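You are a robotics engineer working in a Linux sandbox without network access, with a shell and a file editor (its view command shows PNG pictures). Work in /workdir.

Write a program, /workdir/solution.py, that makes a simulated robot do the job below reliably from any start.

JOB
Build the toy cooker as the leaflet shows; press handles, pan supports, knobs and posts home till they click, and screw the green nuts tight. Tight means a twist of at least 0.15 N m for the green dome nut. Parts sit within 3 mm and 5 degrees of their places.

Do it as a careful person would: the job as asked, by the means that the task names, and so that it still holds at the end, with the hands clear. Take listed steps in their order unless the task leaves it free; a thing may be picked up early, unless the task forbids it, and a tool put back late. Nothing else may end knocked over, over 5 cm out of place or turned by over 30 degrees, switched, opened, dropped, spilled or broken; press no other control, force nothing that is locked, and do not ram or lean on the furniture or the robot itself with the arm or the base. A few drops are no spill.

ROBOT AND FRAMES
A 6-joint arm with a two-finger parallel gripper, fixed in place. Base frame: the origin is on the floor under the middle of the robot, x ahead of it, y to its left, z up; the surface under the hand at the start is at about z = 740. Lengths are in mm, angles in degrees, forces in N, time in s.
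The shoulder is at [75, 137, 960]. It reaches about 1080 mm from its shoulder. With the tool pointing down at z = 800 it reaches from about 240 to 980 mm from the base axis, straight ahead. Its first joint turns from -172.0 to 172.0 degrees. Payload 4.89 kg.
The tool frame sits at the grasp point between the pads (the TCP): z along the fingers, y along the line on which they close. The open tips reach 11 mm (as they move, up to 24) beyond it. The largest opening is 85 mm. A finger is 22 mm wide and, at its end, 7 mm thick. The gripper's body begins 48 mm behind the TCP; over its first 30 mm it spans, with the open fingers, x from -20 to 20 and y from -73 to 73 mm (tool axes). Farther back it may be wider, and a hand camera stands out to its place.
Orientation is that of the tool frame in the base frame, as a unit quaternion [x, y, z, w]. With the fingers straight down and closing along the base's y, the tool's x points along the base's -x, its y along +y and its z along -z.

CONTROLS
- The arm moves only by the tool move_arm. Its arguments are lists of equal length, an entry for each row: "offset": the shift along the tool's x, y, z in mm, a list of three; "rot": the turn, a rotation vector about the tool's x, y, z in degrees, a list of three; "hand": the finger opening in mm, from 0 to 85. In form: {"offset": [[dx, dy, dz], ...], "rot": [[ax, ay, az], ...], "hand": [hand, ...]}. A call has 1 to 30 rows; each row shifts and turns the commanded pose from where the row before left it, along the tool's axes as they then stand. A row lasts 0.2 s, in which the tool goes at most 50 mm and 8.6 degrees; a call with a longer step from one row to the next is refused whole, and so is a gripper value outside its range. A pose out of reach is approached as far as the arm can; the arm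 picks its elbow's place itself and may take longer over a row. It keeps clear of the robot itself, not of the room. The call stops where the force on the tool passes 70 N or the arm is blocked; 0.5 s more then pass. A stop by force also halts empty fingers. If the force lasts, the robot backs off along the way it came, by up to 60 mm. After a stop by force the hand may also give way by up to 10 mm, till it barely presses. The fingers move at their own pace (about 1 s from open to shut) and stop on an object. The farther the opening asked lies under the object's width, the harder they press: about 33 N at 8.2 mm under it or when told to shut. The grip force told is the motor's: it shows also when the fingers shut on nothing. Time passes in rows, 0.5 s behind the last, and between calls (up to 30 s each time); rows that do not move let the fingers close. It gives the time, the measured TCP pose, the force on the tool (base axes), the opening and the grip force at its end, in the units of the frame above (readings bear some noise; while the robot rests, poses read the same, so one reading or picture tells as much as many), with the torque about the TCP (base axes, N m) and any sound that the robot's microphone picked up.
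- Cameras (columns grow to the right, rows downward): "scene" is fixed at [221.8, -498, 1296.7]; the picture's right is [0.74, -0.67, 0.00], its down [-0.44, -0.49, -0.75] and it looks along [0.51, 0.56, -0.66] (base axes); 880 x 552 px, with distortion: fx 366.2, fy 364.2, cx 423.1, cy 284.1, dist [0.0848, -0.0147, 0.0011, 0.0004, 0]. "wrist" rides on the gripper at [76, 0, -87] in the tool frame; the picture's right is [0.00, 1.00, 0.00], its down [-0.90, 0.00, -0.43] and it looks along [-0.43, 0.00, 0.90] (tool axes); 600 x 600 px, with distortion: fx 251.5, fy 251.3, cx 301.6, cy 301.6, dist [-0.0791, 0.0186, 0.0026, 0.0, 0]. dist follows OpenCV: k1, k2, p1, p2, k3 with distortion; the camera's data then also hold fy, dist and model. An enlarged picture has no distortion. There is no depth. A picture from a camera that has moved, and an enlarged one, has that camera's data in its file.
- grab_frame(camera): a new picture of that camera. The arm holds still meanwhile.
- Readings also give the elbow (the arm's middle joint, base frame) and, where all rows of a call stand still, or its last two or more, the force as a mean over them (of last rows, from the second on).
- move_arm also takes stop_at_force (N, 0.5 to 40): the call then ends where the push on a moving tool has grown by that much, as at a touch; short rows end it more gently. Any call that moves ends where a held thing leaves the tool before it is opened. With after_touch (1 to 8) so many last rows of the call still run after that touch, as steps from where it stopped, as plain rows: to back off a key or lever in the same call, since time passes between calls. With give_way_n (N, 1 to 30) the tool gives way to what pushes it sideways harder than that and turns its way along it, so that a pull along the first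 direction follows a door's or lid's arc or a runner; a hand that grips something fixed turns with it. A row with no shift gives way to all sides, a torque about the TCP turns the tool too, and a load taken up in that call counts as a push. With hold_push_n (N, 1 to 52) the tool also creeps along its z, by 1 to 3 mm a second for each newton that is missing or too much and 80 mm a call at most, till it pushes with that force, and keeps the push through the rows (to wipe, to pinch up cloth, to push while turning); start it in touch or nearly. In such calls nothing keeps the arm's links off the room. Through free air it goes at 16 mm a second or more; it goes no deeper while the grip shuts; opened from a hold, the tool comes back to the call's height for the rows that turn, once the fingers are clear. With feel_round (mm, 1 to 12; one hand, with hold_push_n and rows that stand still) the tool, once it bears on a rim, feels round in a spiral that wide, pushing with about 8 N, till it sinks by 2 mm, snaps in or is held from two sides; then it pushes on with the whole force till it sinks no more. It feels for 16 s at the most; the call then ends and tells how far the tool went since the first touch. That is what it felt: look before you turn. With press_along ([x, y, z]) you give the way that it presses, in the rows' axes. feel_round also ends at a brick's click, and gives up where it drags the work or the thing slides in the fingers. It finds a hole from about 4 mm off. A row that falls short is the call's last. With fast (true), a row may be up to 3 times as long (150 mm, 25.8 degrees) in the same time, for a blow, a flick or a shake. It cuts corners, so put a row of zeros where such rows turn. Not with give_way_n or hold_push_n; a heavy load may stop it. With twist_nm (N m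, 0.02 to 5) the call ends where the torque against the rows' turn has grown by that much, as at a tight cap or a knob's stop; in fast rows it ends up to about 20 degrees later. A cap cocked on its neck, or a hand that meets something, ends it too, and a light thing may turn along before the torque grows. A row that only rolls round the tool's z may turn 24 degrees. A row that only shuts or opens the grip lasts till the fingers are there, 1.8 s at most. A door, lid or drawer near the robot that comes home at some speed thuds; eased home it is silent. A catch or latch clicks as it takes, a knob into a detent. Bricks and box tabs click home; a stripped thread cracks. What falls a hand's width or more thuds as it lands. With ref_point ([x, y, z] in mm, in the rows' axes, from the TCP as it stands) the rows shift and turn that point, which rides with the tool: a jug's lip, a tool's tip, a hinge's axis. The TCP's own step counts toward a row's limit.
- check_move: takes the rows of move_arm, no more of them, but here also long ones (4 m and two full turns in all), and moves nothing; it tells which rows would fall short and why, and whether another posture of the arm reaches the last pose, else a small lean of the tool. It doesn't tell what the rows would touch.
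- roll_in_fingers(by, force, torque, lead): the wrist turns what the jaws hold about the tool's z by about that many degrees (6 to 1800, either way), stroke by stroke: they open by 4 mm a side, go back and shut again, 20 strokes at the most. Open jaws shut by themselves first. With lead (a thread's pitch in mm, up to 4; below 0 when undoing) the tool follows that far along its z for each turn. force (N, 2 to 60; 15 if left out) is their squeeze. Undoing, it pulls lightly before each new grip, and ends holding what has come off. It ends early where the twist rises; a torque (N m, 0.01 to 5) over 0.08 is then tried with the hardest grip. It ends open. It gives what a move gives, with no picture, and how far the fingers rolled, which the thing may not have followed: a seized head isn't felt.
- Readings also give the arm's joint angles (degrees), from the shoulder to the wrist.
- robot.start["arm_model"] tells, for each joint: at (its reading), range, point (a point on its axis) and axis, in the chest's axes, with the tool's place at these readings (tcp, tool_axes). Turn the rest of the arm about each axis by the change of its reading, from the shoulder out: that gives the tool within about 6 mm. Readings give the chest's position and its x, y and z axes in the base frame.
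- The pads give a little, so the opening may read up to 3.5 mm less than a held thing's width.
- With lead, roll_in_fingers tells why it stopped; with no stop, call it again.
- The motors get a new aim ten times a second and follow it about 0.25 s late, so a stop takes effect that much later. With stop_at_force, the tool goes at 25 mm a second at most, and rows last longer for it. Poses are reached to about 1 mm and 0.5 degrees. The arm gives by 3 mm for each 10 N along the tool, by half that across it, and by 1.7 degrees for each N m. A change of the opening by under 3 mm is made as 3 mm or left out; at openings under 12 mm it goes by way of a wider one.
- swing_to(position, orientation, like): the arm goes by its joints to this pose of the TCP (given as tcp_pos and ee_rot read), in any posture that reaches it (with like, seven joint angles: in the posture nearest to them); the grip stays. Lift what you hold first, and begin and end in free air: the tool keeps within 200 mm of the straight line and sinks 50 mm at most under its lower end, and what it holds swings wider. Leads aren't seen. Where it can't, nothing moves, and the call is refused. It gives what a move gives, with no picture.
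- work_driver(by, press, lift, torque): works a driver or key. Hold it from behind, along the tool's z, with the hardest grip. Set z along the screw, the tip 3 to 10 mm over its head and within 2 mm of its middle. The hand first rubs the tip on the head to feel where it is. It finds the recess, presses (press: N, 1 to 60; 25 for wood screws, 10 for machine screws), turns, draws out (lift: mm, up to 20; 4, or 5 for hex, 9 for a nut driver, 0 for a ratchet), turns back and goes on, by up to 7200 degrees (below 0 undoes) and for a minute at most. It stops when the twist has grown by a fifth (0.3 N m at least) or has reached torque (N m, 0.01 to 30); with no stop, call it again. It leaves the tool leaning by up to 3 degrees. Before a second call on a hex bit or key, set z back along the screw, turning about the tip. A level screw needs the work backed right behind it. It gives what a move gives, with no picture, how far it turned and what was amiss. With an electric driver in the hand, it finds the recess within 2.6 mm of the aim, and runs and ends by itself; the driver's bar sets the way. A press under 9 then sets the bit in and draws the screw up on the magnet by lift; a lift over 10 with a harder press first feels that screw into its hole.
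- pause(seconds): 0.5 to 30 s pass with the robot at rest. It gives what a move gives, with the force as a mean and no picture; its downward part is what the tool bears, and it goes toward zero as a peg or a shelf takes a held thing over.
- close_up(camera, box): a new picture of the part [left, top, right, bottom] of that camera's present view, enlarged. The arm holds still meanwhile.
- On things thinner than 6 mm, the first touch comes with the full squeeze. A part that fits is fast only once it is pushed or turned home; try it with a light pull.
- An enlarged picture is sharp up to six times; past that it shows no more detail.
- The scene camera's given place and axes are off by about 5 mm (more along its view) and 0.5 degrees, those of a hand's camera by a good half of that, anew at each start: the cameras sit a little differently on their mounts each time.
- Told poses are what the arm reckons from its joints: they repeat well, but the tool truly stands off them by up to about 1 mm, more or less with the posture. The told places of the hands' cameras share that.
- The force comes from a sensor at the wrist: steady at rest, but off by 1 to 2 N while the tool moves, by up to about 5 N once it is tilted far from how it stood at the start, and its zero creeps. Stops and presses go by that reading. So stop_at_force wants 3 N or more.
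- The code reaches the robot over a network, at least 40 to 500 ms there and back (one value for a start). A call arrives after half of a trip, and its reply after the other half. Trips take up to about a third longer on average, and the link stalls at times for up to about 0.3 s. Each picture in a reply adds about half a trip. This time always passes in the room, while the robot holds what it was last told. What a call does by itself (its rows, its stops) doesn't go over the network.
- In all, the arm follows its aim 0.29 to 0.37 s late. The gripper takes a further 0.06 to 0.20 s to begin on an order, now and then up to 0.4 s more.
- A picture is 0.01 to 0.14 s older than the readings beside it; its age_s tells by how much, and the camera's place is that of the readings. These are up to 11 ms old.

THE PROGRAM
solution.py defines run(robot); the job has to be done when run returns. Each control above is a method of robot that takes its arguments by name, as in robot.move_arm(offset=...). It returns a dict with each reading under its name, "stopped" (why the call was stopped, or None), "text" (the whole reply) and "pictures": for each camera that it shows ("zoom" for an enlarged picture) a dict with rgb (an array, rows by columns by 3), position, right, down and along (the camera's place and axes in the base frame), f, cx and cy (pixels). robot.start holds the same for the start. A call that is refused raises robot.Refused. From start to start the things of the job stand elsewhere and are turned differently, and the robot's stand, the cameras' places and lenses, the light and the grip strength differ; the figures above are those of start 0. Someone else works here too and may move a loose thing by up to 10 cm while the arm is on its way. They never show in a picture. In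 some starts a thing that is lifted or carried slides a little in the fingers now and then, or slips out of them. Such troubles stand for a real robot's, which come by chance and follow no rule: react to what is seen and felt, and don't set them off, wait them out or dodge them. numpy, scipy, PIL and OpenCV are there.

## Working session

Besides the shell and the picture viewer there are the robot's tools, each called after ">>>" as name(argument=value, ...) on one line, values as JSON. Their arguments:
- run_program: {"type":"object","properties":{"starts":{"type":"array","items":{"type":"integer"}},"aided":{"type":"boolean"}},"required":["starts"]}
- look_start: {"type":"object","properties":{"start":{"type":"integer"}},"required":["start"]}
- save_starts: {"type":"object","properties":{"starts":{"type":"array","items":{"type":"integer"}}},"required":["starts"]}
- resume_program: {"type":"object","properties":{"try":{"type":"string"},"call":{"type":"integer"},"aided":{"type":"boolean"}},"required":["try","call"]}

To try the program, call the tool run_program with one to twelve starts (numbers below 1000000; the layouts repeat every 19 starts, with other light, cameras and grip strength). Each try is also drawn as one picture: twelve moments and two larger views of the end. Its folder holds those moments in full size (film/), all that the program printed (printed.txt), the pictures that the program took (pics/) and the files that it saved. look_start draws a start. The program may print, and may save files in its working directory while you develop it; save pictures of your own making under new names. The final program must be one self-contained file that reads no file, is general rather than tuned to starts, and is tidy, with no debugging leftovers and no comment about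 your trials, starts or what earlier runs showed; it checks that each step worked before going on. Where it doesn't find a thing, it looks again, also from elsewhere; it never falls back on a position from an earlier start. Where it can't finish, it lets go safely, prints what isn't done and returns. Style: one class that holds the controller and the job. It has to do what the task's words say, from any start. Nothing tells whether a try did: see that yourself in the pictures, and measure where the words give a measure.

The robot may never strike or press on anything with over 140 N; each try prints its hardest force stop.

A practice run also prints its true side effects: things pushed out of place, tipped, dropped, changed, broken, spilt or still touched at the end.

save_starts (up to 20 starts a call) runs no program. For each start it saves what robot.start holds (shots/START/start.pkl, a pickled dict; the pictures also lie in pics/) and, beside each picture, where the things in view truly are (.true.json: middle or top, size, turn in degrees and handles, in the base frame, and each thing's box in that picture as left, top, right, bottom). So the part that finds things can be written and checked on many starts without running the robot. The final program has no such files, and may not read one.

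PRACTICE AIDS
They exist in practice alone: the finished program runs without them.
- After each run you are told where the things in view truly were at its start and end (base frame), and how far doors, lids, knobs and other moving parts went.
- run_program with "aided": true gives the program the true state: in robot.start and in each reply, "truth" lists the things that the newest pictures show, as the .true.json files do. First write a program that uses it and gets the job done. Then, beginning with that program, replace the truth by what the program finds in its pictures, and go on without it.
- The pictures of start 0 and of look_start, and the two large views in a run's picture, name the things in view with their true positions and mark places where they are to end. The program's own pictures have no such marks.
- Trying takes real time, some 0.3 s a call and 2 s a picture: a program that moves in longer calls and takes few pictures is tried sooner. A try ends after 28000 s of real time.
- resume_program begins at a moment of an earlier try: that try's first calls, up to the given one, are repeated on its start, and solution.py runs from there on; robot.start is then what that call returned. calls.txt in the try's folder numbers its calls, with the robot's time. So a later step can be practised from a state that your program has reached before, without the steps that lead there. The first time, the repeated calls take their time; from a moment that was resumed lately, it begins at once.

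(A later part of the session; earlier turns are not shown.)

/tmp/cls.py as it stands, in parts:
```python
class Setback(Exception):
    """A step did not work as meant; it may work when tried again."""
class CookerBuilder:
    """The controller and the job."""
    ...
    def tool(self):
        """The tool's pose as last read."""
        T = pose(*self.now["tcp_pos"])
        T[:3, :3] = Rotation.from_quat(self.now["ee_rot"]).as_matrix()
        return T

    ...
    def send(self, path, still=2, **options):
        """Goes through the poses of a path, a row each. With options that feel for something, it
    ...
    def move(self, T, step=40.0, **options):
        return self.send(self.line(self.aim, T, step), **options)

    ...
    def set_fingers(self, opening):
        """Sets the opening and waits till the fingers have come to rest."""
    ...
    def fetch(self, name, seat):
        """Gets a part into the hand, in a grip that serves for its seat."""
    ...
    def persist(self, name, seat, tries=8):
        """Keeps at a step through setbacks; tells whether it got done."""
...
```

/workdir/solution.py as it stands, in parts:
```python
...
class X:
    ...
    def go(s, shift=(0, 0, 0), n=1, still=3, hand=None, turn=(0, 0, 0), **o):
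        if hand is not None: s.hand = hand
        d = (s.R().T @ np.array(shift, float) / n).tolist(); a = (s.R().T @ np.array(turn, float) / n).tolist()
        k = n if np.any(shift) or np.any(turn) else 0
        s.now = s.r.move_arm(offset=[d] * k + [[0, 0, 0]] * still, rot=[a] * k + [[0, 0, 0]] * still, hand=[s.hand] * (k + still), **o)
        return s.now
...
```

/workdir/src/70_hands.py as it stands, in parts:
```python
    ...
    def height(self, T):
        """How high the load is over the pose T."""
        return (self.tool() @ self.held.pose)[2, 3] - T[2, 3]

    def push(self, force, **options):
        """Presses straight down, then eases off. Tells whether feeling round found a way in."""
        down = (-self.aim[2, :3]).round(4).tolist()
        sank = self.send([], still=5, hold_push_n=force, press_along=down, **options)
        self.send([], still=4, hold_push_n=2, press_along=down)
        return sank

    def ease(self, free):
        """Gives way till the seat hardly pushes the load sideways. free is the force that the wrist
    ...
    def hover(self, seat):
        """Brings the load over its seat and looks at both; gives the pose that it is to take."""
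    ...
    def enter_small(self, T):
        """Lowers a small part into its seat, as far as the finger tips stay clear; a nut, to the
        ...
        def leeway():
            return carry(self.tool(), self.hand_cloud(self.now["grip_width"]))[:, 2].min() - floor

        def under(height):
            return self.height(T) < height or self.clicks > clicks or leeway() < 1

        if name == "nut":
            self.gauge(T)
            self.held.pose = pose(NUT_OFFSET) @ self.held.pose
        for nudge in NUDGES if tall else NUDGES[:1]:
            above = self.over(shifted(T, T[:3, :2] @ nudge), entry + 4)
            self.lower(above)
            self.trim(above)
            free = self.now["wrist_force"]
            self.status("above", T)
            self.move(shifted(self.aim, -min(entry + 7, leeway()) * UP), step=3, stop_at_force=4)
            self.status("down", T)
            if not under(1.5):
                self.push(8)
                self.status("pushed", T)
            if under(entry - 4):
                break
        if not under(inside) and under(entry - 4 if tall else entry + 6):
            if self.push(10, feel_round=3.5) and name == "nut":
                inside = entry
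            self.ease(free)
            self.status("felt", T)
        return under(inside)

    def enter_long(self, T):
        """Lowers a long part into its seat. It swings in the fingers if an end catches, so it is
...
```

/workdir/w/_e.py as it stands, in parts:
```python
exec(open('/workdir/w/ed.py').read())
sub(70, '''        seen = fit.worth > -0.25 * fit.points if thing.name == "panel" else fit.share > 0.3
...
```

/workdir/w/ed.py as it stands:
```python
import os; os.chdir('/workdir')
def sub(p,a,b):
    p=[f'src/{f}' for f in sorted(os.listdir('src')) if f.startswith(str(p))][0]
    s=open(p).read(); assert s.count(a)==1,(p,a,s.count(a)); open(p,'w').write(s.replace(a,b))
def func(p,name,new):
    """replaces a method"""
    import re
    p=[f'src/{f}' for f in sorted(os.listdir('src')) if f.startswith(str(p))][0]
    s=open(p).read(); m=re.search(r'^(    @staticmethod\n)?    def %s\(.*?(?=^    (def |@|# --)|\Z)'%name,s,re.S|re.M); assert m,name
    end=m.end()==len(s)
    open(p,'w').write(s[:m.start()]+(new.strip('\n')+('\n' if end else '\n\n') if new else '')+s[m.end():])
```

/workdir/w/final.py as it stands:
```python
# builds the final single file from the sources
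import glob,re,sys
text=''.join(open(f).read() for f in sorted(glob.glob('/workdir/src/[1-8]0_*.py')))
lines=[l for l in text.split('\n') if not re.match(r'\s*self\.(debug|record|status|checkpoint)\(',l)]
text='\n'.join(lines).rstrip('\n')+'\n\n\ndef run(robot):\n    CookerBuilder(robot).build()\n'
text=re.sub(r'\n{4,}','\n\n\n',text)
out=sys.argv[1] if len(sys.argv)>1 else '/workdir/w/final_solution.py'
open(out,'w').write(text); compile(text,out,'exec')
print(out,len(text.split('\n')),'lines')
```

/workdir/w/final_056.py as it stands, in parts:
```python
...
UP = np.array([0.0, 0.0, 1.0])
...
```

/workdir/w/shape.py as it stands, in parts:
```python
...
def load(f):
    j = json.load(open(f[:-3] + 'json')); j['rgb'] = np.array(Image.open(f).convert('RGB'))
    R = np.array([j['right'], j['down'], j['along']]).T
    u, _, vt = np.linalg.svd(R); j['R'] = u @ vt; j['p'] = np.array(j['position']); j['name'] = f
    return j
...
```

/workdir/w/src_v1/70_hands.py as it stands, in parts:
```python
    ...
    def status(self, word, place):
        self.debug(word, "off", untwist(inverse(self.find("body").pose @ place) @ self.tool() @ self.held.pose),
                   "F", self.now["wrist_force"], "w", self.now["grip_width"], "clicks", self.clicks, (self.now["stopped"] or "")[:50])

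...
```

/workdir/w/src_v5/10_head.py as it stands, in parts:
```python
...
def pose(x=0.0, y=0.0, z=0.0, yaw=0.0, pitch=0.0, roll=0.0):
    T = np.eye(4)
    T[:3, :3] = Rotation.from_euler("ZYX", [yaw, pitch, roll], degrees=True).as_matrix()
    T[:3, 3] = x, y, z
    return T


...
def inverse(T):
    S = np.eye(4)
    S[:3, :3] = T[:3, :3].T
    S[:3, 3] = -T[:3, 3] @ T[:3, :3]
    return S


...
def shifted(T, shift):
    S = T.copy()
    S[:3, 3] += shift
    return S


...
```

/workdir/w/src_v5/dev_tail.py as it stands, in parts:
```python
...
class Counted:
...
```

```bash
cd /workdir; rm -rf w/src_v6; cp -r src w/src_v6; python3 - <<'E'
exec(open('/workdir/w/ed.py').read())
sub(70, '''            if under(entry - 4):
                break
        if not under(inside) and under(entry - 4 if tall else entry + 6):
            if self.push(10, feel_round=3.5) and name == "nut":
                inside = entry
            self.ease(free)
        return under(inside)
''', '''            if under(entry - 4):
                break
        bear()
        if not under(inside) and under(entry - 4 if tall else entry + 6):
            if self.push(10, feel_round=3.5) and name == "nut":
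                inside = entry
            self.ease(free)
            bear()
        return under(inside)
''')
sub(70, '''            return self.height(T) < height or self.clicks > clicks or leeway() < 1

''', '''            return self.height(T) < height or self.clicks > clicks or leeway() < 1

        def bear():
            """The spout is not left to drop the rest of the way: it goes down till its collar bears."""
            if name == "spout" and under(entry - 4):
                down = np.clip(self.height(T) + 3, 0, max(leeway(), 0))
                self.move(shifted(self.aim, -down * UP), step=1.5, stop_at_force=5)

''')
E
grep -n "def enter_small" -A42 src/70_hands.py | tail -30
cat > src/dev_rel2.py <<'E'

def run(robot):
    b = CookerBuilder(Counted(robot)); out = []; rng = np.random.default_rng(int(abs(robot.start["tcp_pos"][0]) * 10) + 5)
    b.persist(*STEPS[0]); seat = STEPS[1][1]
    def truth():
        ts = [t for t in robot.grab_frame(camera="wrist")["truth"] if t["name"] == "toy spout"]
        return ts and (np.array(ts[0]["centre"]), ts[0]["yaw"], ts[0]["tilt"])
    def release(held, staged):
        w = b.now["grip_width"]
        for o in (w - 3.2, w - 0.1, w + 3) if staged else ():
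            b.opening = o; b.send([], still=3)
        b.set_fingers(held.hold.ajar)
    try:
        b.fetch("spout", seat); T = b.hover(seat); n = b.robot.n
        if not b.enter_small(T): raise Setback("not in")
        first = (b.robot.n - n, b.height(T), b.now["wrist_force"], truth())
        held = b.held; b.held = None; release(held, True); home = truth(); A = b.tool()
        pickle.dump((first, home, held.hold.lean), open("first.pkl", "wb"))
        C = A @ held.pose @ pose(z=-7)
        for k in range(48):
            b.aim = b.tool(); b.move(A)
            b.set_fingers(held.hold.width - 10)
            staged = int(rng.random() < 0.5); h = rng.uniform(1, 4.5) if rng.random() < 0.6 else 0.0
            turn = rng.uniform(-1, 1, 3) * [2, 2.5, 2.5]
            G = shifted(C @ pose(0, 0, 0, *turn) @ inverse(C) @ A, h * UP)
            b.move(G, step=1)
            before = truth(); F = b.now["wrist_force"]
            release(held, staged); after = truth()
            jumped = not after or np.linalg.norm(after[0] - home[0]) > 5 or after[2] > 8
            out.append((staged, h, turn, F, before, after, jumped))
            if jumped: break
    except Setback as e:
        print(e)
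    pickle.dump(out, open("rel.pkl", "wb"))
    print(len(out), out and (out[-1][0], out[-1][-1]))
E
w/build.sh src/dev_rel2.py
```

```text
262-
263-        if name == "nut":
264-            self.gauge(T)
265-            self.held.pose = pose(NUT_OFFSET) @ self.held.pose
266-        for nudge in NUDGES if tall else NUDGES[:1]:
267-            above = self.over(shifted(T, T[:3, :2] @ nudge), entry + 4)
268-            self.lower(above)
269-            self.trim(above)
270-            free = self.now["wrist_force"]
271-            self.status("above", T)
272-            self.move(shifted(self.aim, -min(entry + 7, leeway()) * UP), step=3, stop_at_force=4)
273-            self.status("down", T)
274-            if not under(1.5):
275-                self.push(8)
276-                self.status("pushed", T)
277-            if under(entry - 4):
278-                break
279-        if not under(inside) and under(entry - 4 if tall else entry + 6):
280-            if self.push(10, feel_round=3.5) and name == "nut":
281-                inside = entry
282-            self.ease(free)
283-            self.status("felt", T)
284-        return under(inside)
285-
286-    def enter_long(self, T):
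287-        """Lowers a long part into its seat. It swings in the fingers if an end catches, so it is
288-        looked at when just inside, and else lifted and tried a little to the side."""
289-        entry = KINDS[self.held.name].entry
290-        for nudge in NUDGES:
291-            before = self.gauge(T)
2121 solution.py
Traceback (most recent call last):
  File "<stdin>", line 2, in <module>
  File "<string>", line 4, in sub
AssertionError: ('src/70_hands.py', '            if under(entry - 4):\n                break\n        if not under(inside) and under(entry - 4 if tall else entry + 6):\n            if self.push(10, feel_round=3.5) and name == "nut":\n                inside = entry\n            self.ease(free)\n        return under(inside)\n', 0)
```

>>> run_program(starts=[167,168,152,160,163,165,170,159], aided=true)

```text
start 167: the program ran to its end; ended at 251 s after 138 calls; force stops 1, the hardest at 93 N; side effects: none; picture: runs/067_start167/film.png
truly, at the start (base frame, mm): toy cooker body middle [609.0, -150.0, 779.0], turned -107.0 degrees; toy sink middle [729.0, 180.0, 756.0], turned -52.0 degrees; toy spout middle [540.0, -578.0, 748.0], turned -154.0 degrees; toy hob ring middle [601.0, 249.0, 745.0], turned 8.0 degrees; toy hob ring middle [798.0, -36.0, 745.0], turned 170.0 degrees; tiled back panel middle [670.0, -401.0, 788.0], turned -1.0 degrees; blue top rail middle [619.0, 85.0, 745.0], turned 2.0 degrees; red tap handle middle [494.0, -385.0, 749.0], turned 113.0 degrees; blue tap handle middle [821.0, 235.0, 749.0], turned 102.0 degrees; toy pan support middle [848.0, -672.0, 746.0], turned 9.0 degrees; toy cooker knob middle [936.0, 156.0, 749.0], turned 5.0 degrees; grooved post middle [669.0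, -451.0, 807.0], turned -91.0 degrees; green dome nut middle [713.0, -645.0, 752.0], turned -104.0 degrees; toy pan support middle [885.0, -529.0, 746.0], turned 1.0 degrees; toy cooker knob middle [815.0, 166.0, 749.0], turned 110.0 degrees; grooved post middle [579.0, -449.0, 807.0], turned -91.0 degrees
truly, at the end (base frame, mm): toy cooker body middle [609.0, -150.0, 779.0], turned -107.0 degrees; toy sink middle [601.0, -59.0, 798.0], turned -107.0 degrees; toy spout middle [643.0, -72.0, 822.0], turned -107.0 degrees; toy hob ring middle [601.0, 249.0, 745.0], turned 8.0 degrees; toy hob ring middle [798.0, -36.0, 745.0], turned 170.0 degrees; tiled back panel middle [670.0, -401.0, 788.0], turned -1.0 degrees; blue top rail middle [619.0, 85.0, 745.0], turned 2.0 degrees; blue tap handle middle [821.0, 235.0, 749.0], turned 102.0 degrees; toy pan support middle [848.0, -672.0, 746.0], turned 9.0 degrees; toy cooker knob middle [936.0, 156.0, 749.0], turned 5.0 degrees; grooved post middle [669.0, -451.0, 807.0], turned -91.0 degrees; toy pan support middle [885.0, -529.0, 746.0], turned 1.0 degrees; toy cooker knob middle [815.0, 166.0, 749.0], turned 110.0 degrees; leaflet middle [1003.0, -229.0, 873.0], turned -90.0 degrees; parts block middle [669.0, -426.0, 750.0], turned -91.0 degrees
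the arm was stopped
4 (1, False)

start 168: the program ran to its end; ended at 210 s after 103 calls; force stops 0; side effects: none; picture: runs/067_start168/film.png
truly, at the start (base frame, mm): toy cooker body middle [753.0, 16.0, 779.0], turned 12.0 degrees; toy sink middle [887.0, 337.0, 756.0], turned -113.0 degrees; toy spout middle [1058.0, -238.0, 748.0], turned -117.0 degrees; toy hob ring middle [621.0, 446.0, 745.0], turned -161.0 degrees; toy hob ring middle [716.0, 294.0, 745.0], turned 6.0 degrees; tiled back panel middle [813.0, -184.0, 788.0], turned -5.0 degrees; blue top rail middle [712.0, 209.0, 745.0], turned -173.0 degrees; red tap handle middle [887.0, -335.0, 749.0], turned 37.0 degrees; blue tap handle middle [940.0, 427.0, 749.0], turned 37.0 degrees; toy pan support middle [815.0, -352.0, 746.0], turned 93.0 degrees; toy cooker knob middle [571.0, 348.0, 749.0], turned -80.0 degrees; grooved post middle [809.0, -234.0, 807.0], turned -95.0 degrees; green dome nut middle [847.0, -541.0, 752.0], turned -119.0 degrees; toy pan support middle [689.0, -362.0, 746.0], turned 176.0 degrees; toy cooker knob middle [625.0, 324.0, 749.0], turned 129.0 degrees; grooved post middle [720.0, -227.0, 807.0], turned -95.0 degrees
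truly, at the end (base frame, mm): toy cooker body middle [753.0, 16.0, 779.0], turned 12.0 degrees; toy sink middle [677.0, -36.0, 798.0], turned -169.0 degrees; toy spout middle [687.0, 7.0, 804.0], turned 30.0 degrees; toy hob ring middle [621.0, 446.0, 745.0], turned -161.0 degrees; toy hob ring middle [716.0, 294.0, 745.0], turned 6.0 degrees; tiled back panel middle [813.0, -184.0, 788.0], turned -5.0 degrees; blue top rail middle [712.0, 209.0, 745.0], turned -173.0 degrees; red tap handle middle [887.0, -335.0, 749.0], turned 37.0 degrees; blue tap handle middle [940.0, 427.0, 749.0], turned 37.0 degrees; toy pan support middle [815.0, -352.0, 746.0], turned 93.0 degrees; grooved post middle [809.0, -234.0, 807.0], turned -95.0 degrees; green dome nut middle [847.0, -541.0, 752.0], turned -119.0 degrees; toy pan support middle [689.0, -362.0, 746.0], turned 176.0 degrees; grooved post middle [720.0, -227.0, 807.0], turned -95.0 degrees; green dome nut middle [606.0, -142.0, 752.0], turned 158.0 degrees; parts block middle [811.0, -209.0, 750.0], turned -95.0 degrees
2 (1, np.True_)

start 152: the program ran to its end; ended at 161 s after 78 calls; force stops 0; side effects: tc tap is still touched; picture: runs/067_start152/film.png
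truly, at the start (base frame, mm): toy cooker body middle [676.0, -77.0, 779.0], turned -170.0 degrees; toy sink middle [742.0, 265.0, 756.0], turned -180.0 degrees; toy spout middle [518.0, -406.0, 748.0], turned -18.0 degrees; toy hob ring middle [527.0, 235.0, 745.0], turned -129.0 degrees; toy hob ring middle [874.0, 402.0, 745.0], turned 128.0 degrees; tiled back panel middle [604.0, -285.0, 788.0], turned -8.0 degrees; blue top rail middle [713.0, 104.0, 745.0], turned 8.0 degrees; red tap handle middle [583.0, -537.0, 749.0], turned 152.0 degrees; blue tap handle middle [704.0, 177.0, 749.0], turned 171.0 degrees; toy pan support middle [674.0, -479.0, 746.0], turned -21.0 degrees; toy cooker knob middle [827.0, 324.0, 749.0], turned 18.0 degrees; grooved post middle [597.0, -334.0, 807.0], turned -98.0 degrees; green dome nut middle [608.0, -425.0, 752.0], turned -90.0 degrees; toy pan support middle [771.0, -544.0, 746.0], turned -129.0 degrees; toy cooker knob middle [529.0, 319.0, 749.0], turned -115.0 degrees; grooved post middle [508.0, -321.0, 807.0], turned -98.0 degrees
truly, at the end (base frame, mm): toy cooker body middle [676.0, -76.0, 779.0], turned -170.0 degrees; toy sink middle [754.0, -27.0, 798.0], turned -169.0 degrees; toy spout middle [149.0, -130.0, 805.0], turned 45.0 degrees; toy hob ring middle [527.0, 235.0, 745.0], turned -129.0 degrees; toy hob ring middle [874.0, 402.0, 745.0], turned 128.0 degrees; tiled back panel middle [604.0, -285.0, 788.0], turned -8.0 degrees; blue top rail middle [713.0, 104.0, 745.0], turned 8.0 degrees; red tap handle middle [583.0, -537.0, 749.0], turned 152.0 degrees; blue tap handle middle [704.0, 177.0, 749.0], turned 171.0 degrees; toy pan support middle [674.0, -479.0, 746.0], turned -21.0 degrees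; toy cooker knob middle [827.0, 324.0, 749.0], turned 18.0 degrees; grooved post middle [597.0, -334.0, 807.0], turned -98.0 degrees; green dome nut middle [608.0, -425.0, 752.0], turned -90.0 degrees; toy pan support middle [771.0, -544.0, 746.0], turned -129.0 degrees; toy cooker knob middle [529.0, 319.0, 749.0], turned -115.0 degrees; grooved post middle [508.0, -321.0, 807.0], turned -98.0 degrees
1 (1, np.True_)

start 160: the program ran to its end; ended at 257 s after 111 calls; force stops 0; side effects: none; picture: runs/067_start160/film.png
truly, at the start (base frame, mm): toy cooker body middle [774.0, -155.0, 779.0], turned -8.0 degrees; toy sink middle [886.0, 412.0, 756.0], turned -88.0 degrees; toy spout middle [930.0, -457.0, 748.0], turned -13.0 degrees; toy hob ring middle [865.0, 231.0, 745.0], turned 45.0 degrees; toy hob ring middle [672.0, 405.0, 745.0], turned 96.0 degrees; tiled back panel middle [776.0, -314.0, 788.0], turned 1.0 degrees; blue top rail middle [725.0, 112.0, 745.0], turned -8.0 degrees; red tap handle middle [591.0, -376.0, 749.0], turned 110.0 degrees; blue tap handle middle [1049.0, 295.0, 749.0], turned -105.0 degrees; toy pan support middle [673.0, -614.0, 746.0], turned -174.0 degrees; toy cooker knob middle [666.0, 12.0, 749.0], turned -153.0 degrees; grooved post middle [777.0, -364.0, 807.0], turned -89.0 degrees; green dome nut middle [910.0, -577.0, 752.0], turned -82.0 degrees; toy pan support middle [778.0, -523.0, 746.0], turned -3.0 degrees; toy cooker knob middle [701.0, 233.0, 749.0], turned -8.0 degrees; grooved post middle [687.0, -365.0, 807.0], turned -89.0 degrees
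truly, at the end (base frame, mm): toy cooker body middle [774.0, -155.0, 779.0], turned -8.0 degrees; toy sink middle [686.0, -177.0, 798.0], turned 172.0 degrees; toy spout middle [704.0, -148.0, 805.0], turned 19.0 degrees; toy hob ring middle [865.0, 231.0, 745.0], turned 45.0 degrees; toy hob ring middle [672.0, 405.0, 745.0], turned 96.0 degrees; tiled back panel middle [776.0, -314.0, 788.0], turned 1.0 degrees; blue top rail middle [725.0, 112.0, 745.0], turned -8.0 degrees; red tap handle middle [591.0, -376.0, 749.0], turned 110.0 degrees; blue tap handle middle [1049.0, 295.0, 749.0], turned -105.0 degrees; toy pan support middle [673.0, -614.0, 746.0], turned -174.0 degrees; toy cooker knob middle [666.0, 12.0, 749.0], turned -153.0 degrees; grooved post middle [777.0, -364.0, 807.0], turned -89.0 degrees; green dome nut middle [910.0, -577.0, 752.0], turned -82.0 degrees; toy pan support middle [778.0, -523.0, 746.0], turned -3.0 degrees; toy cooker knob middle [701.0, 233.0, 749.0], turned -8.0 degrees; grooved post middle [687.0, -365.0, 807.0], turned -89.0 degrees
1 (1, np.True_)

start 163: the program ran to its end; ended at 354 s after 188 calls; force stops 0; side effects: none; picture: runs/067_start163/film.png
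truly, at the start (base frame, mm): toy cooker body middle [715.0, -18.0, 779.0], turned -89.0 degrees; toy sink middle [709.0, 511.0, 756.0], turned -48.0 degrees; toy spout middle [685.0, -517.0, 748.0], turned 51.0 degrees; toy hob ring middle [556.0, 11.0, 745.0], turned -62.0 degrees; toy hob ring middle [682.0, 366.0, 745.0], turned -10.0 degrees; tiled back panel middle [663.0, -221.0, 788.0], turned -7.0 degrees; blue top rail middle [779.0, 216.0, 745.0], turned 10.0 degrees; red tap handle middle [766.0, -349.0, 749.0], turned -151.0 degrees; blue tap handle middle [554.0, 381.0, 749.0], turned -154.0 degrees; toy pan support middle [884.0, -138.0, 746.0], turned -1.0 degrees; toy cooker knob middle [791.0, 301.0, 749.0], turned 176.0 degrees; grooved post middle [657.0, -271.0, 807.0], turned -97.0 degrees; green dome nut middle [968.0, -324.0, 752.0], turned -84.0 degrees; toy pan support middle [884.0, -244.0, 746.0], turned -96.0 degrees; toy cooker knob middle [799.0, 406.0, 749.0], turned -40.0 degrees; grooved post middle [568.0, -259.0, 807.0], turned -97.0 degrees
truly, at the end (base frame, mm): toy cooker body middle [712.0, -14.0, 779.0], turned -87.0 degrees; toy sink middle [672.0, 70.0, 798.0], turned -87.0 degrees; toy spout middle [707.0, 38.0, 808.0], turned 21.0 degrees; toy hob ring middle [556.0, 11.0, 745.0], turned -62.0 degrees; toy hob ring middle [682.0, 366.0, 745.0], turned -10.0 degrees; tiled back panel middle [663.0, -221.0, 788.0], turned -7.0 degrees; blue top rail middle [779.0, 216.0, 745.0], turned 10.0 degrees; red tap handle middle [766.0, -349.0, 749.0], turned -151.0 degrees; blue tap handle middle [554.0, 381.0, 749.0], turned -154.0 degrees; toy pan support middle [884.0, -138.0, 746.0], turned -1.0 degrees; grooved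 post middle [657.0, -271.0, 807.0], turned -97.0 degrees; green dome nut middle [968.0, -324.0, 752.0], turned -84.0 degrees; toy pan support middle [884.0, -244.0, 746.0], turned -96.0 degrees; toy cooker knob middle [799.0, 406.0, 749.0], turned -40.0 degrees; grooved post middle [568.0, -259.0, 807.0], turned -97.0 degrees; green dome nut middle [698.0, -341.0, 752.0], turned 88.0 degrees
10 (1, np.True_)

start 165: the program ran to its end; ended at 357 s after 170 calls; force stops 0; side effects: none; picture: runs/067_start165/film.png
truly, at the start (base frame, mm): toy cooker body middle [560.0, -157.0, 779.0], turned 152.0 degrees; toy sink middle [670.0, 308.0, 756.0], turned -81.0 degrees; toy spout middle [741.0, -582.0, 748.0], turned 76.0 degrees; toy hob ring middle [707.0, 164.0, 745.0], turned 77.0 degrees; toy hob ring middle [886.0, 243.0, 745.0], turned 60.0 degrees; tiled back panel middle [605.0, -365.0, 788.0], turned 0.0 degrees; blue top rail middle [607.0, 71.0, 745.0], turned 1.0 degrees; red tap handle middle [568.0, -663.0, 749.0], turned 51.0 degrees; blue tap handle middle [588.0, 241.0, 749.0], turned 107.0 degrees; toy pan support middle [563.0, -545.0, 746.0], turned 47.0 degrees; toy cooker knob middle [638.0, 214.0, 749.0], turned 73.0 degrees; grooved post middle [605.0, -415.0, 807.0], turned -90.0 degrees; green dome nut middle [664.0, -489.0, 752.0], turned 47.0 degrees; toy pan support middle [852.0, -472.0, 746.0], turned -4.0 degrees; toy cooker knob middle [434.0, 223.0, 749.0], turned -63.0 degrees; grooved post middle [515.0, -415.0, 807.0], turned -90.0 degrees
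truly, at the end (base frame, mm): toy cooker body middle [559.0, -158.0, 779.0], turned 152.0 degrees; toy sink middle [651.0, -167.0, 798.0], turned 153.0 degrees; toy spout middle [623.0, -200.0, 831.0], turned 152.0 degrees; toy hob ring middle [707.0, 164.0, 745.0], turned 77.0 degrees; toy hob ring middle [886.0, 243.0, 745.0], turned 60.0 degrees; tiled back panel middle [605.0, -365.0, 788.0], turned 0.0 degrees; blue top rail middle [607.0, 71.0, 745.0], turned 1.0 degrees; red tap handle middle [568.0, -663.0, 749.0], turned 51.0 degrees; blue tap handle middle [588.0, 241.0, 749.0], turned 107.0 degrees; toy pan support middle [563.0, -545.0, 746.0], turned 47.0 degrees; toy cooker knob middle [638.0, 214.0, 749.0], turned 73.0 degrees; grooved post middle [605.0, -415.0, 807.0], turned -90.0 degrees; green dome nut middle [664.0, -489.0, 752.0], turned 47.0 degrees; toy pan support middle [852.0, -472.0, 746.0], turned -4.0 degrees; toy cooker knob middle [434.0, 223.0, 749.0], turned -63.0 degrees; grooved post middle [515.0, -415.0, 807.0], turned -90.0 degrees
9 (1, np.True_)

start 170: the program ran to its end; ended at 146 s after 54 calls; force stops 0; side effects: none; picture: runs/067_start170/film.png
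truly, at the start (base frame, mm): toy cooker body middle [666.0, -103.0, 779.0], turned -91.0 degrees; toy sink middle [794.0, 216.0, 756.0], turned 173.0 degrees; toy spout middle [908.0, -523.0, 748.0], turned 168.0 degrees; toy hob ring middle [568.0, 226.0, 745.0], turned -102.0 degrees; toy hob ring middle [991.0, 161.0, 745.0], turned 162.0 degrees; tiled back panel middle [714.0, -305.0, 788.0], turned 0.0 degrees; blue top rail middle [694.0, 110.0, 745.0], turned -7.0 degrees; red tap handle middle [869.0, -118.0, 749.0], turned -137.0 degrees; blue tap handle middle [914.0, 281.0, 749.0], turned 32.0 degrees; toy pan support middle [804.0, -473.0, 746.0], turned 84.0 degrees; toy cooker knob middle [706.0, 209.0, 749.0], turned 131.0 degrees; grooved post middle [714.0, -355.0, 807.0], turned -90.0 degrees; green dome nut middle [756.0, -656.0, 752.0], turned 56.0 degrees; toy pan support middle [624.0, -514.0, 746.0], turned -180.0 degrees; toy cooker knob middle [699.0, 279.0, 749.0], turned -97.0 degrees; grooved post middle [624.0, -354.0, 807.0], turned -90.0 degrees
truly, at the end (base frame, mm): toy cooker body middle [666.0, -103.0, 779.0], turned -91.0 degrees; toy sink middle [632.0, -18.0, 798.0], turned 89.0 degrees; toy spout middle [878.0, -472.0, 748.0], turned 28.0 degrees; toy hob ring middle [991.0, 161.0, 745.0], turned 162.0 degrees; tiled back panel middle [714.0, -305.0, 788.0], turned 0.0 degrees; blue top rail middle [694.0, 110.0, 745.0], turned -7.0 degrees; red tap handle middle [869.0, -118.0, 749.0], turned -137.0 degrees; blue tap handle middle [914.0, 281.0, 749.0], turned 32.0 degrees; toy pan support middle [804.0, -473.0, 746.0], turned 84.0 degrees; toy cooker knob middle [706.0, 209.0, 749.0], turned 131.0 degrees; green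 dome nut middle [756.0, -656.0, 752.0], turned 56.0 degrees; toy pan support middle [624.0, -514.0, 746.0], turned -180.0 degrees; toy cooker knob middle [699.0, 279.0, 749.0], turned -97.0 degrees; green dome nut middle [526.0, -259.0, 752.0], turned 132.0 degrees; parts block middle [714.0, -330.0, 750.0], turned -90.0 degrees; leaflet middle [1008.0, -125.0, 873.0], turned -90.0 degrees
the spout slipped out of the fingers
0 []

start 159: the program ran to its end; ended at 279 s after 129 calls; force stops 0; side effects: none; picture: runs/067_start159/film.png
truly, at the start (base frame, mm): toy cooker body middle [607.0, -154.0, 779.0], turned 106.0 degrees; toy sink middle [642.0, 300.0, 756.0], turned 14.0 degrees; toy spout middle [856.0, -390.0, 748.0], turned -65.0 degrees; toy hob ring middle [442.0, 134.0, 745.0], turned 26.0 degrees; toy hob ring middle [523.0, 242.0, 745.0], turned -105.0 degrees; tiled back panel middle [515.0, -369.0, 788.0], turned -3.0 degrees; blue top rail middle [550.0, 60.0, 745.0], turned 1.0 degrees; red tap handle middle [409.0, -622.0, 749.0], turned 24.0 degrees; blue tap handle middle [691.0, 148.0, 749.0], turned -77.0 degrees; toy pan support middle [713.0, -477.0, 746.0], turned -61.0 degrees; toy cooker knob middle [415.0, -32.0, 749.0], turned 88.0 degrees; grooved post middle [513.0, -418.0, 807.0], turned -93.0 degrees; green dome nut middle [523.0, -498.0, 752.0], turned -45.0 degrees; toy pan support middle [706.0, -586.0, 746.0], turned 53.0 degrees; toy cooker knob middle [601.0, 169.0, 749.0], turned 102.0 degrees; grooved post middle [423.0, -414.0, 807.0], turned -93.0 degrees
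truly, at the end (base frame, mm): toy cooker body middle [608.0, -154.0, 779.0], turned 106.0 degrees; toy sink middle [664.0, -227.0, 798.0], turned -74.0 degrees; toy spout middle [626.0, -231.0, 829.0], turned 108.0 degrees; toy hob ring middle [442.0, 134.0, 745.0], turned 26.0 degrees; toy hob ring middle [523.0, 242.0, 745.0], turned -105.0 degrees; tiled back panel middle [515.0, -368.0, 788.0], turned -3.0 degrees; blue top rail middle [550.0, 60.0, 745.0], turned 1.0 degrees; red tap handle middle [409.0, -622.0, 749.0], turned 24.0 degrees; blue tap handle middle [691.0, 148.0, 749.0], turned -77.0 degrees; toy pan support middle [713.0, -477.0, 746.0], turned -61.0 degrees; toy cooker knob middle [415.0, -32.0, 749.0], turned 88.0 degrees; grooved post middle [513.0, -418.0, 807.0], turned -93.0 degrees; green dome nut middle [523.0, -498.0, 752.0], turned -45.0 degrees; toy pan support middle [706.0, -586.0, 746.0], turned 53.0 degrees; toy cooker knob middle [601.0, 169.0, 749.0], turned 102.0 degrees; grooved post middle [423.0, -414.0, 807.0], turned -93.0 degrees
5 (0, np.True_)
```

```bash
cd /workdir; python3 - <<'E'
import pickle,glob,numpy as np
np.set_printoptions(precision=1,suppress=True)
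for d in sorted(glob.glob('runs/067_*')):
    try: first,home,lean=pickle.load(open(d+'/first.pkl','rb'))
    except Exception as e: continue
    print(d,'lean',lean,'calls',first[0],'h %.1f'%first[1],first[2],first[3],'home',home)
    for st,h,turn,F,b,a,j in pickle.load(open(d+'/rel.pkl','rb')):
        print('   ',st,'h %.1f'%h,turn,np.subtract(F,first[2]),b and (b[0]-home[0],b[1]-home[1],b[2]),'->',a and (a[0]-home[0],a[1]-home[1],a[2]),'JUMP' if j else '')
E
```

```text
runs/067_start152 lean 58 calls 2 h -0.6 [0.4, -0.5, 1.8] (array([761., -72., 822.]), -170.0, 0) home (array([761., -72., 822.]), -169.0, 0)
    1 h 1.5 [-0.6  2.   1.4] [0.3 1.8 0.2] (array([-1.,  1.,  1.]), -1.0, 2) -> (array([-612.,  -58.,  -17.]), 214.0, 93) JUMP
runs/067_start159 lean 52 calls 5 h 0.1 [-1.4, 2.2, 3.1] (array([ 621., -238.,  822.]), 106.0, 0) home (array([ 621., -238.,  822.]), 106.0, 0)
    0 h 0.0 [0.2 2.5 0.3] [ 1.  -2.9  2.6] (array([-1.,  1.,  0.]), 0.0, 2) -> (array([0., 0., 0.]), 1.0, 0) 
    0 h 0.0 [-1.4  0.3 -2.5] [ 1.9 -2.  -5.7] (array([-2.,  0.,  1.]), -1.0, 2) -> (array([-1.,  0.,  0.]), 0.0, 0) 
    1 h 0.0 [-0.8 -0.3 -1.3] [ 1.5 -1.  -3.8] (array([-1.,  0.,  0.]), -1.0, 1) -> (array([-1.,  0.,  0.]), 0.0, 0) 
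    1 h 2.0 [ 0.7 -2.3  0.4] [ 1.  -1.  -4.2] (array([ 0., -1.,  3.]), 1.0, 2) -> (array([0., 0., 0.]), 0.0, 0) 
    0 h 4.4 [-1.6 -0.4  1.3] [ 1.4 -2.6 -6.1] (array([ 1., -1.,  4.]), -2.0, 1) -> (array([5., 7., 7.]), 2.0, 15) JUMP
runs/067_start160 lean 45 calls 2 h -0.2 [0.3, -2.2, 1.5] (array([ 691., -133.,  822.]), -9.0, 0) home (array([ 691., -133.,  822.]), -9.0, 0)
    1 h 2.2 [-0.1 -1.9  1.4] [-1.7 -0.5  0.2] (array([-1.,  0.,  1.]), 0.0, 2) -> (array([ 13., -15., -17.]), 28.0, 74) JUMP
runs/067_start163 lean -36 calls 12 h -1.9 [1.8, -0.3, 4.2] (array([716.,  69., 822.]), -89.0, 2) home (array([717.,  68., 822.]), -89.0, 0)
    1 h 3.6 [ 1.1 -0.4  0.7] [ 0.6 -0.1 -5.2] (array([-1.,  0.,  0.]), 2.0, 2) -> (array([0., 0., 0.]), 2.0, 0) 
    1 h 2.8 [-0.   0.9  0.2] [-2.2  0.8 -4.9] (array([-1.,  0.,  2.]), 1.0, 2) -> (array([0., 0., 0.]), 1.0, 0) 
    1 h 3.0 [-1.6 -0.7 -0.1] [-2.5  0.5 -4.4] (array([-1.,  1.,  3.]), 0.0, 2) -> (array([0., 0., 0.]), 2.0, 0) 
    0 h 0.0 [-0.9 -1.1  2.2] [-2.8  0.9 -1.1] (array([-2.,  1., -1.]), 1.0, 3) -> (array([0., 0., 0.]), 1.0, 0) 
    0 h 0.0 [-1.3  0.4  2.2] [ 2.9  1.1 -4.1] (array([-2.,  0., -1.]), 1.0, 3) -> (array([0., 0., 0.]), 1.0, 0) 
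    1 h 2.9 [ 0.8 -0.   2.1] [ 2.7  0.6 -8.1] (array([-2.,  0.,  0.]), 2.0, 3) -> (array([0., 1., 0.]), 1.0, 0) 
    1 h 0.0 [ 1.4 -0.3  0.2] [ 1.   0.  -4.1] (array([-2.,  1.,  0.]), 3.0, 3) -> (array([-2.,  3.,  0.]), 2.0, 0) 
    0 h 0.0 [ 1.4 -1.7  0.8] [-9.2  1.3  0.4] (array([-2.,  4.,  0.]), 3.0, 1) -> (array([-2.,  3.,  0.]), 3.0, 0) 
    1 h 4.3 [-1.3  1.   0.4] [-8.8  0.2 -7.5] (array([-1.,  3.,  2.]), 2.0, 1) -> (array([-1.,  4.,  0.]), 2.0, 0) 
    1 h 4.5 [-0.5 -2.3 -2.1] [-7.6  2.  -7.5] (array([1., 5., 2.]), 2.0, 3) -> (array([-10., -30., -14.]), 110.0, 93) JUMP
runs/067_start165 lean -45 calls 11 h -0.3 [-0.9, 1.4, 1.1] (array([ 630., -206.,  823.]), 154.0, 1) home (array([ 630., -205.,  822.]), 154.0, 0)
    1 h 0.0 [-0.9 -0.9  2.1] [1.2 1.1 0.7] (array([1., 1., 0.]), -2.0, 2) -> (array([0., 0., 0.]), -1.0, 0) 
    1 h 0.0 [-1.7  1.3 -0.1] [-0.4  0.   0.7] (array([0., 0., 0.]), -3.0, 2) -> (array([0., 0., 0.]), -2.0, 0) 
    0 h 0.0 [-1.7 -0.2 -0.1] [ 0.8  0.3 -0.5] (array([ 0., -1.,  0.]), -4.0, 1) -> (array([0., 0., 0.]), -3.0, 0) 
    0 h 0.0 [0.7 0.7 2.2] [ 0.5 -0.4  0.1] (array([0., 0., 0.]), -1.0, 1) -> (array([0., 0., 0.]), -1.0, 0) 
    0 h 0.0 [ 0.8  0.5 -1.4] [ 3.2 -2.9 -0.7] (array([-1.,  0.,  1.]), -1.0, 2) -> (array([0., 0., 0.]), -1.0, 0) 
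    0 h 0.0 [-1.7  0.6  2.5] [ 1.9 -0.7 -0.8] (array([1., 1., 0.]), -3.0, 2) -> (array([1., 0., 0.]), -3.0, 0) 
    1 h 4.4 [-0.6  0.7 -0.3] [ 0.5 -1.  -0.7] (array([0., 0., 3.]), -3.0, 1) -> (array([0., 0., 0.]), -2.0, 0) 
    0 h 2.0 [ 1.3 -2.3 -0.9] [ 1.1 -1.2 -0.1] (array([ 1., -1.,  2.]), -1.0, 2) -> (array([0., 0., 0.]), -2.0, 0) 
    1 h 0.0 [ 1.7 -2.4  0.1] [-2.   0.4  0.7] (array([ 1., -1.,  0.]), 0.0, 2) -> (array([-7.,  5.,  9.]), -2.0, 15) JUMP
runs/067_start167 lean 45 calls 17 h -0.5 [0.1, -3.5, 3.3] (array([643., -71., 822.]), -107.0, 1) home (array([643., -71., 822.]), -107.0, 0)
    0 h 2.0 [0.9 2.1 2. ] [-0.5  0.  -0.4] (array([-1., -1.,  1.]), 0.0, 3) -> (array([ 0., -1.,  0.]), 1.0, 0) 
    0 h 1.1 [-0.8  0.  -0.9] [-0.4  0.2 -0.8] (array([0., 0., 1.]), 0.0, 1) -> (array([0., 0., 0.]), 0.0, 0) 
    1 h 0.0 [-1.6 -0.7 -0.4] [ 0.5  0.9 -0.4] (array([0., 0., 0.]), -1.0, 1) -> (array([0., 0., 0.]), 0.0, 0) 
    1 h 0.0 [ 1.3 -2.  -0.5] [-1.7  1.2  1.8] (array([1., 0., 0.]), 1.0, 2) -> (array([ 1., -1.,  0.]), 0.0, 0) 
runs/067_start168 lean 45 calls 4 h -0.3 [-0.3, -0.3, 0.6] (array([668.,   8., 822.]), 12.0, 0) home (array([668.,   8., 822.]), 12.0, 0)
    1 h 1.7 [-1.3 -2.4 -0.1] [-2.2  0.6 -2. ] (array([-2.,  0.,  2.]), -1.0, 2) -> (array([0., 0., 0.]), 0.0, 0) 
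    1 h 0.0 [-0.2  2.5 -0.2] [-2.5  0.8  0.1] (array([1., 0., 0.]), 0.0, 2) -> (array([ 19.,  -1., -18.]), 18.0, 77) JUMP
```

```bash
cd /workdir; python3 - <<'E'
exec(open('/workdir/w/ed.py').read())
sub(70, '''                self.push(8)
                self.status("pushed", T)
''', '''                self.push(8)
                bear()
                self.status("pushed", T)
''')
sub(70, '''            self.ease(free)
            self.status("felt", T)
''', '''            self.ease(free)
            bear()
            self.status("felt", T)
''')
sub(70, '''            return self.height(T) < height or self.clicks > clicks or leeway() < 1

''', '''            return self.height(T) < height or self.clicks > clicks or leeway() < 1

        def bear():
            """A spout that has entered goes straight down till its collar bears, so that it
            neither drops nor rocks when it is let go."""
            if name == "spout" and under(entry - 4):
                down = np.clip(self.height(T) + 3, 0, max(leeway(), 0))
                self.move(shifted(self.aim, -down * UP), step=1.5, stop_at_force=5)

''')
E
python3 w/final.py /workdir/solution.py; python3 -m py_compile solution.py; diff w/final_056.py solution.py; cp solution.py w/final_068.py
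stat -c '%y' runs/056_start*/film.png | sort | cut -c12-19 | tr '\n' ' '
```

```text
/workdir/solution.py 2014 lines
1805a1806,1812
>         def bear():
>             """A spout that has entered goes straight down till its collar bears, so that it
>             neither drops nor rocks when it is let go."""
>             if name == "spout" and under(entry - 4):
>                 down = np.clip(self.height(T) + 3, 0, max(leeway(), 0))
>                 self.move(shifted(self.aim, -down * UP), step=1.5, stop_at_force=5)
> 
1816a1824
>                 bear()
1822a1831
>             bear()
00:00:00 00:00:00 00:00:00 00:00:00 00:00:00 00:00:00 00:00:00 00:00:00 00:00:00 00:00:00 00:00:00 00:00:00 
```

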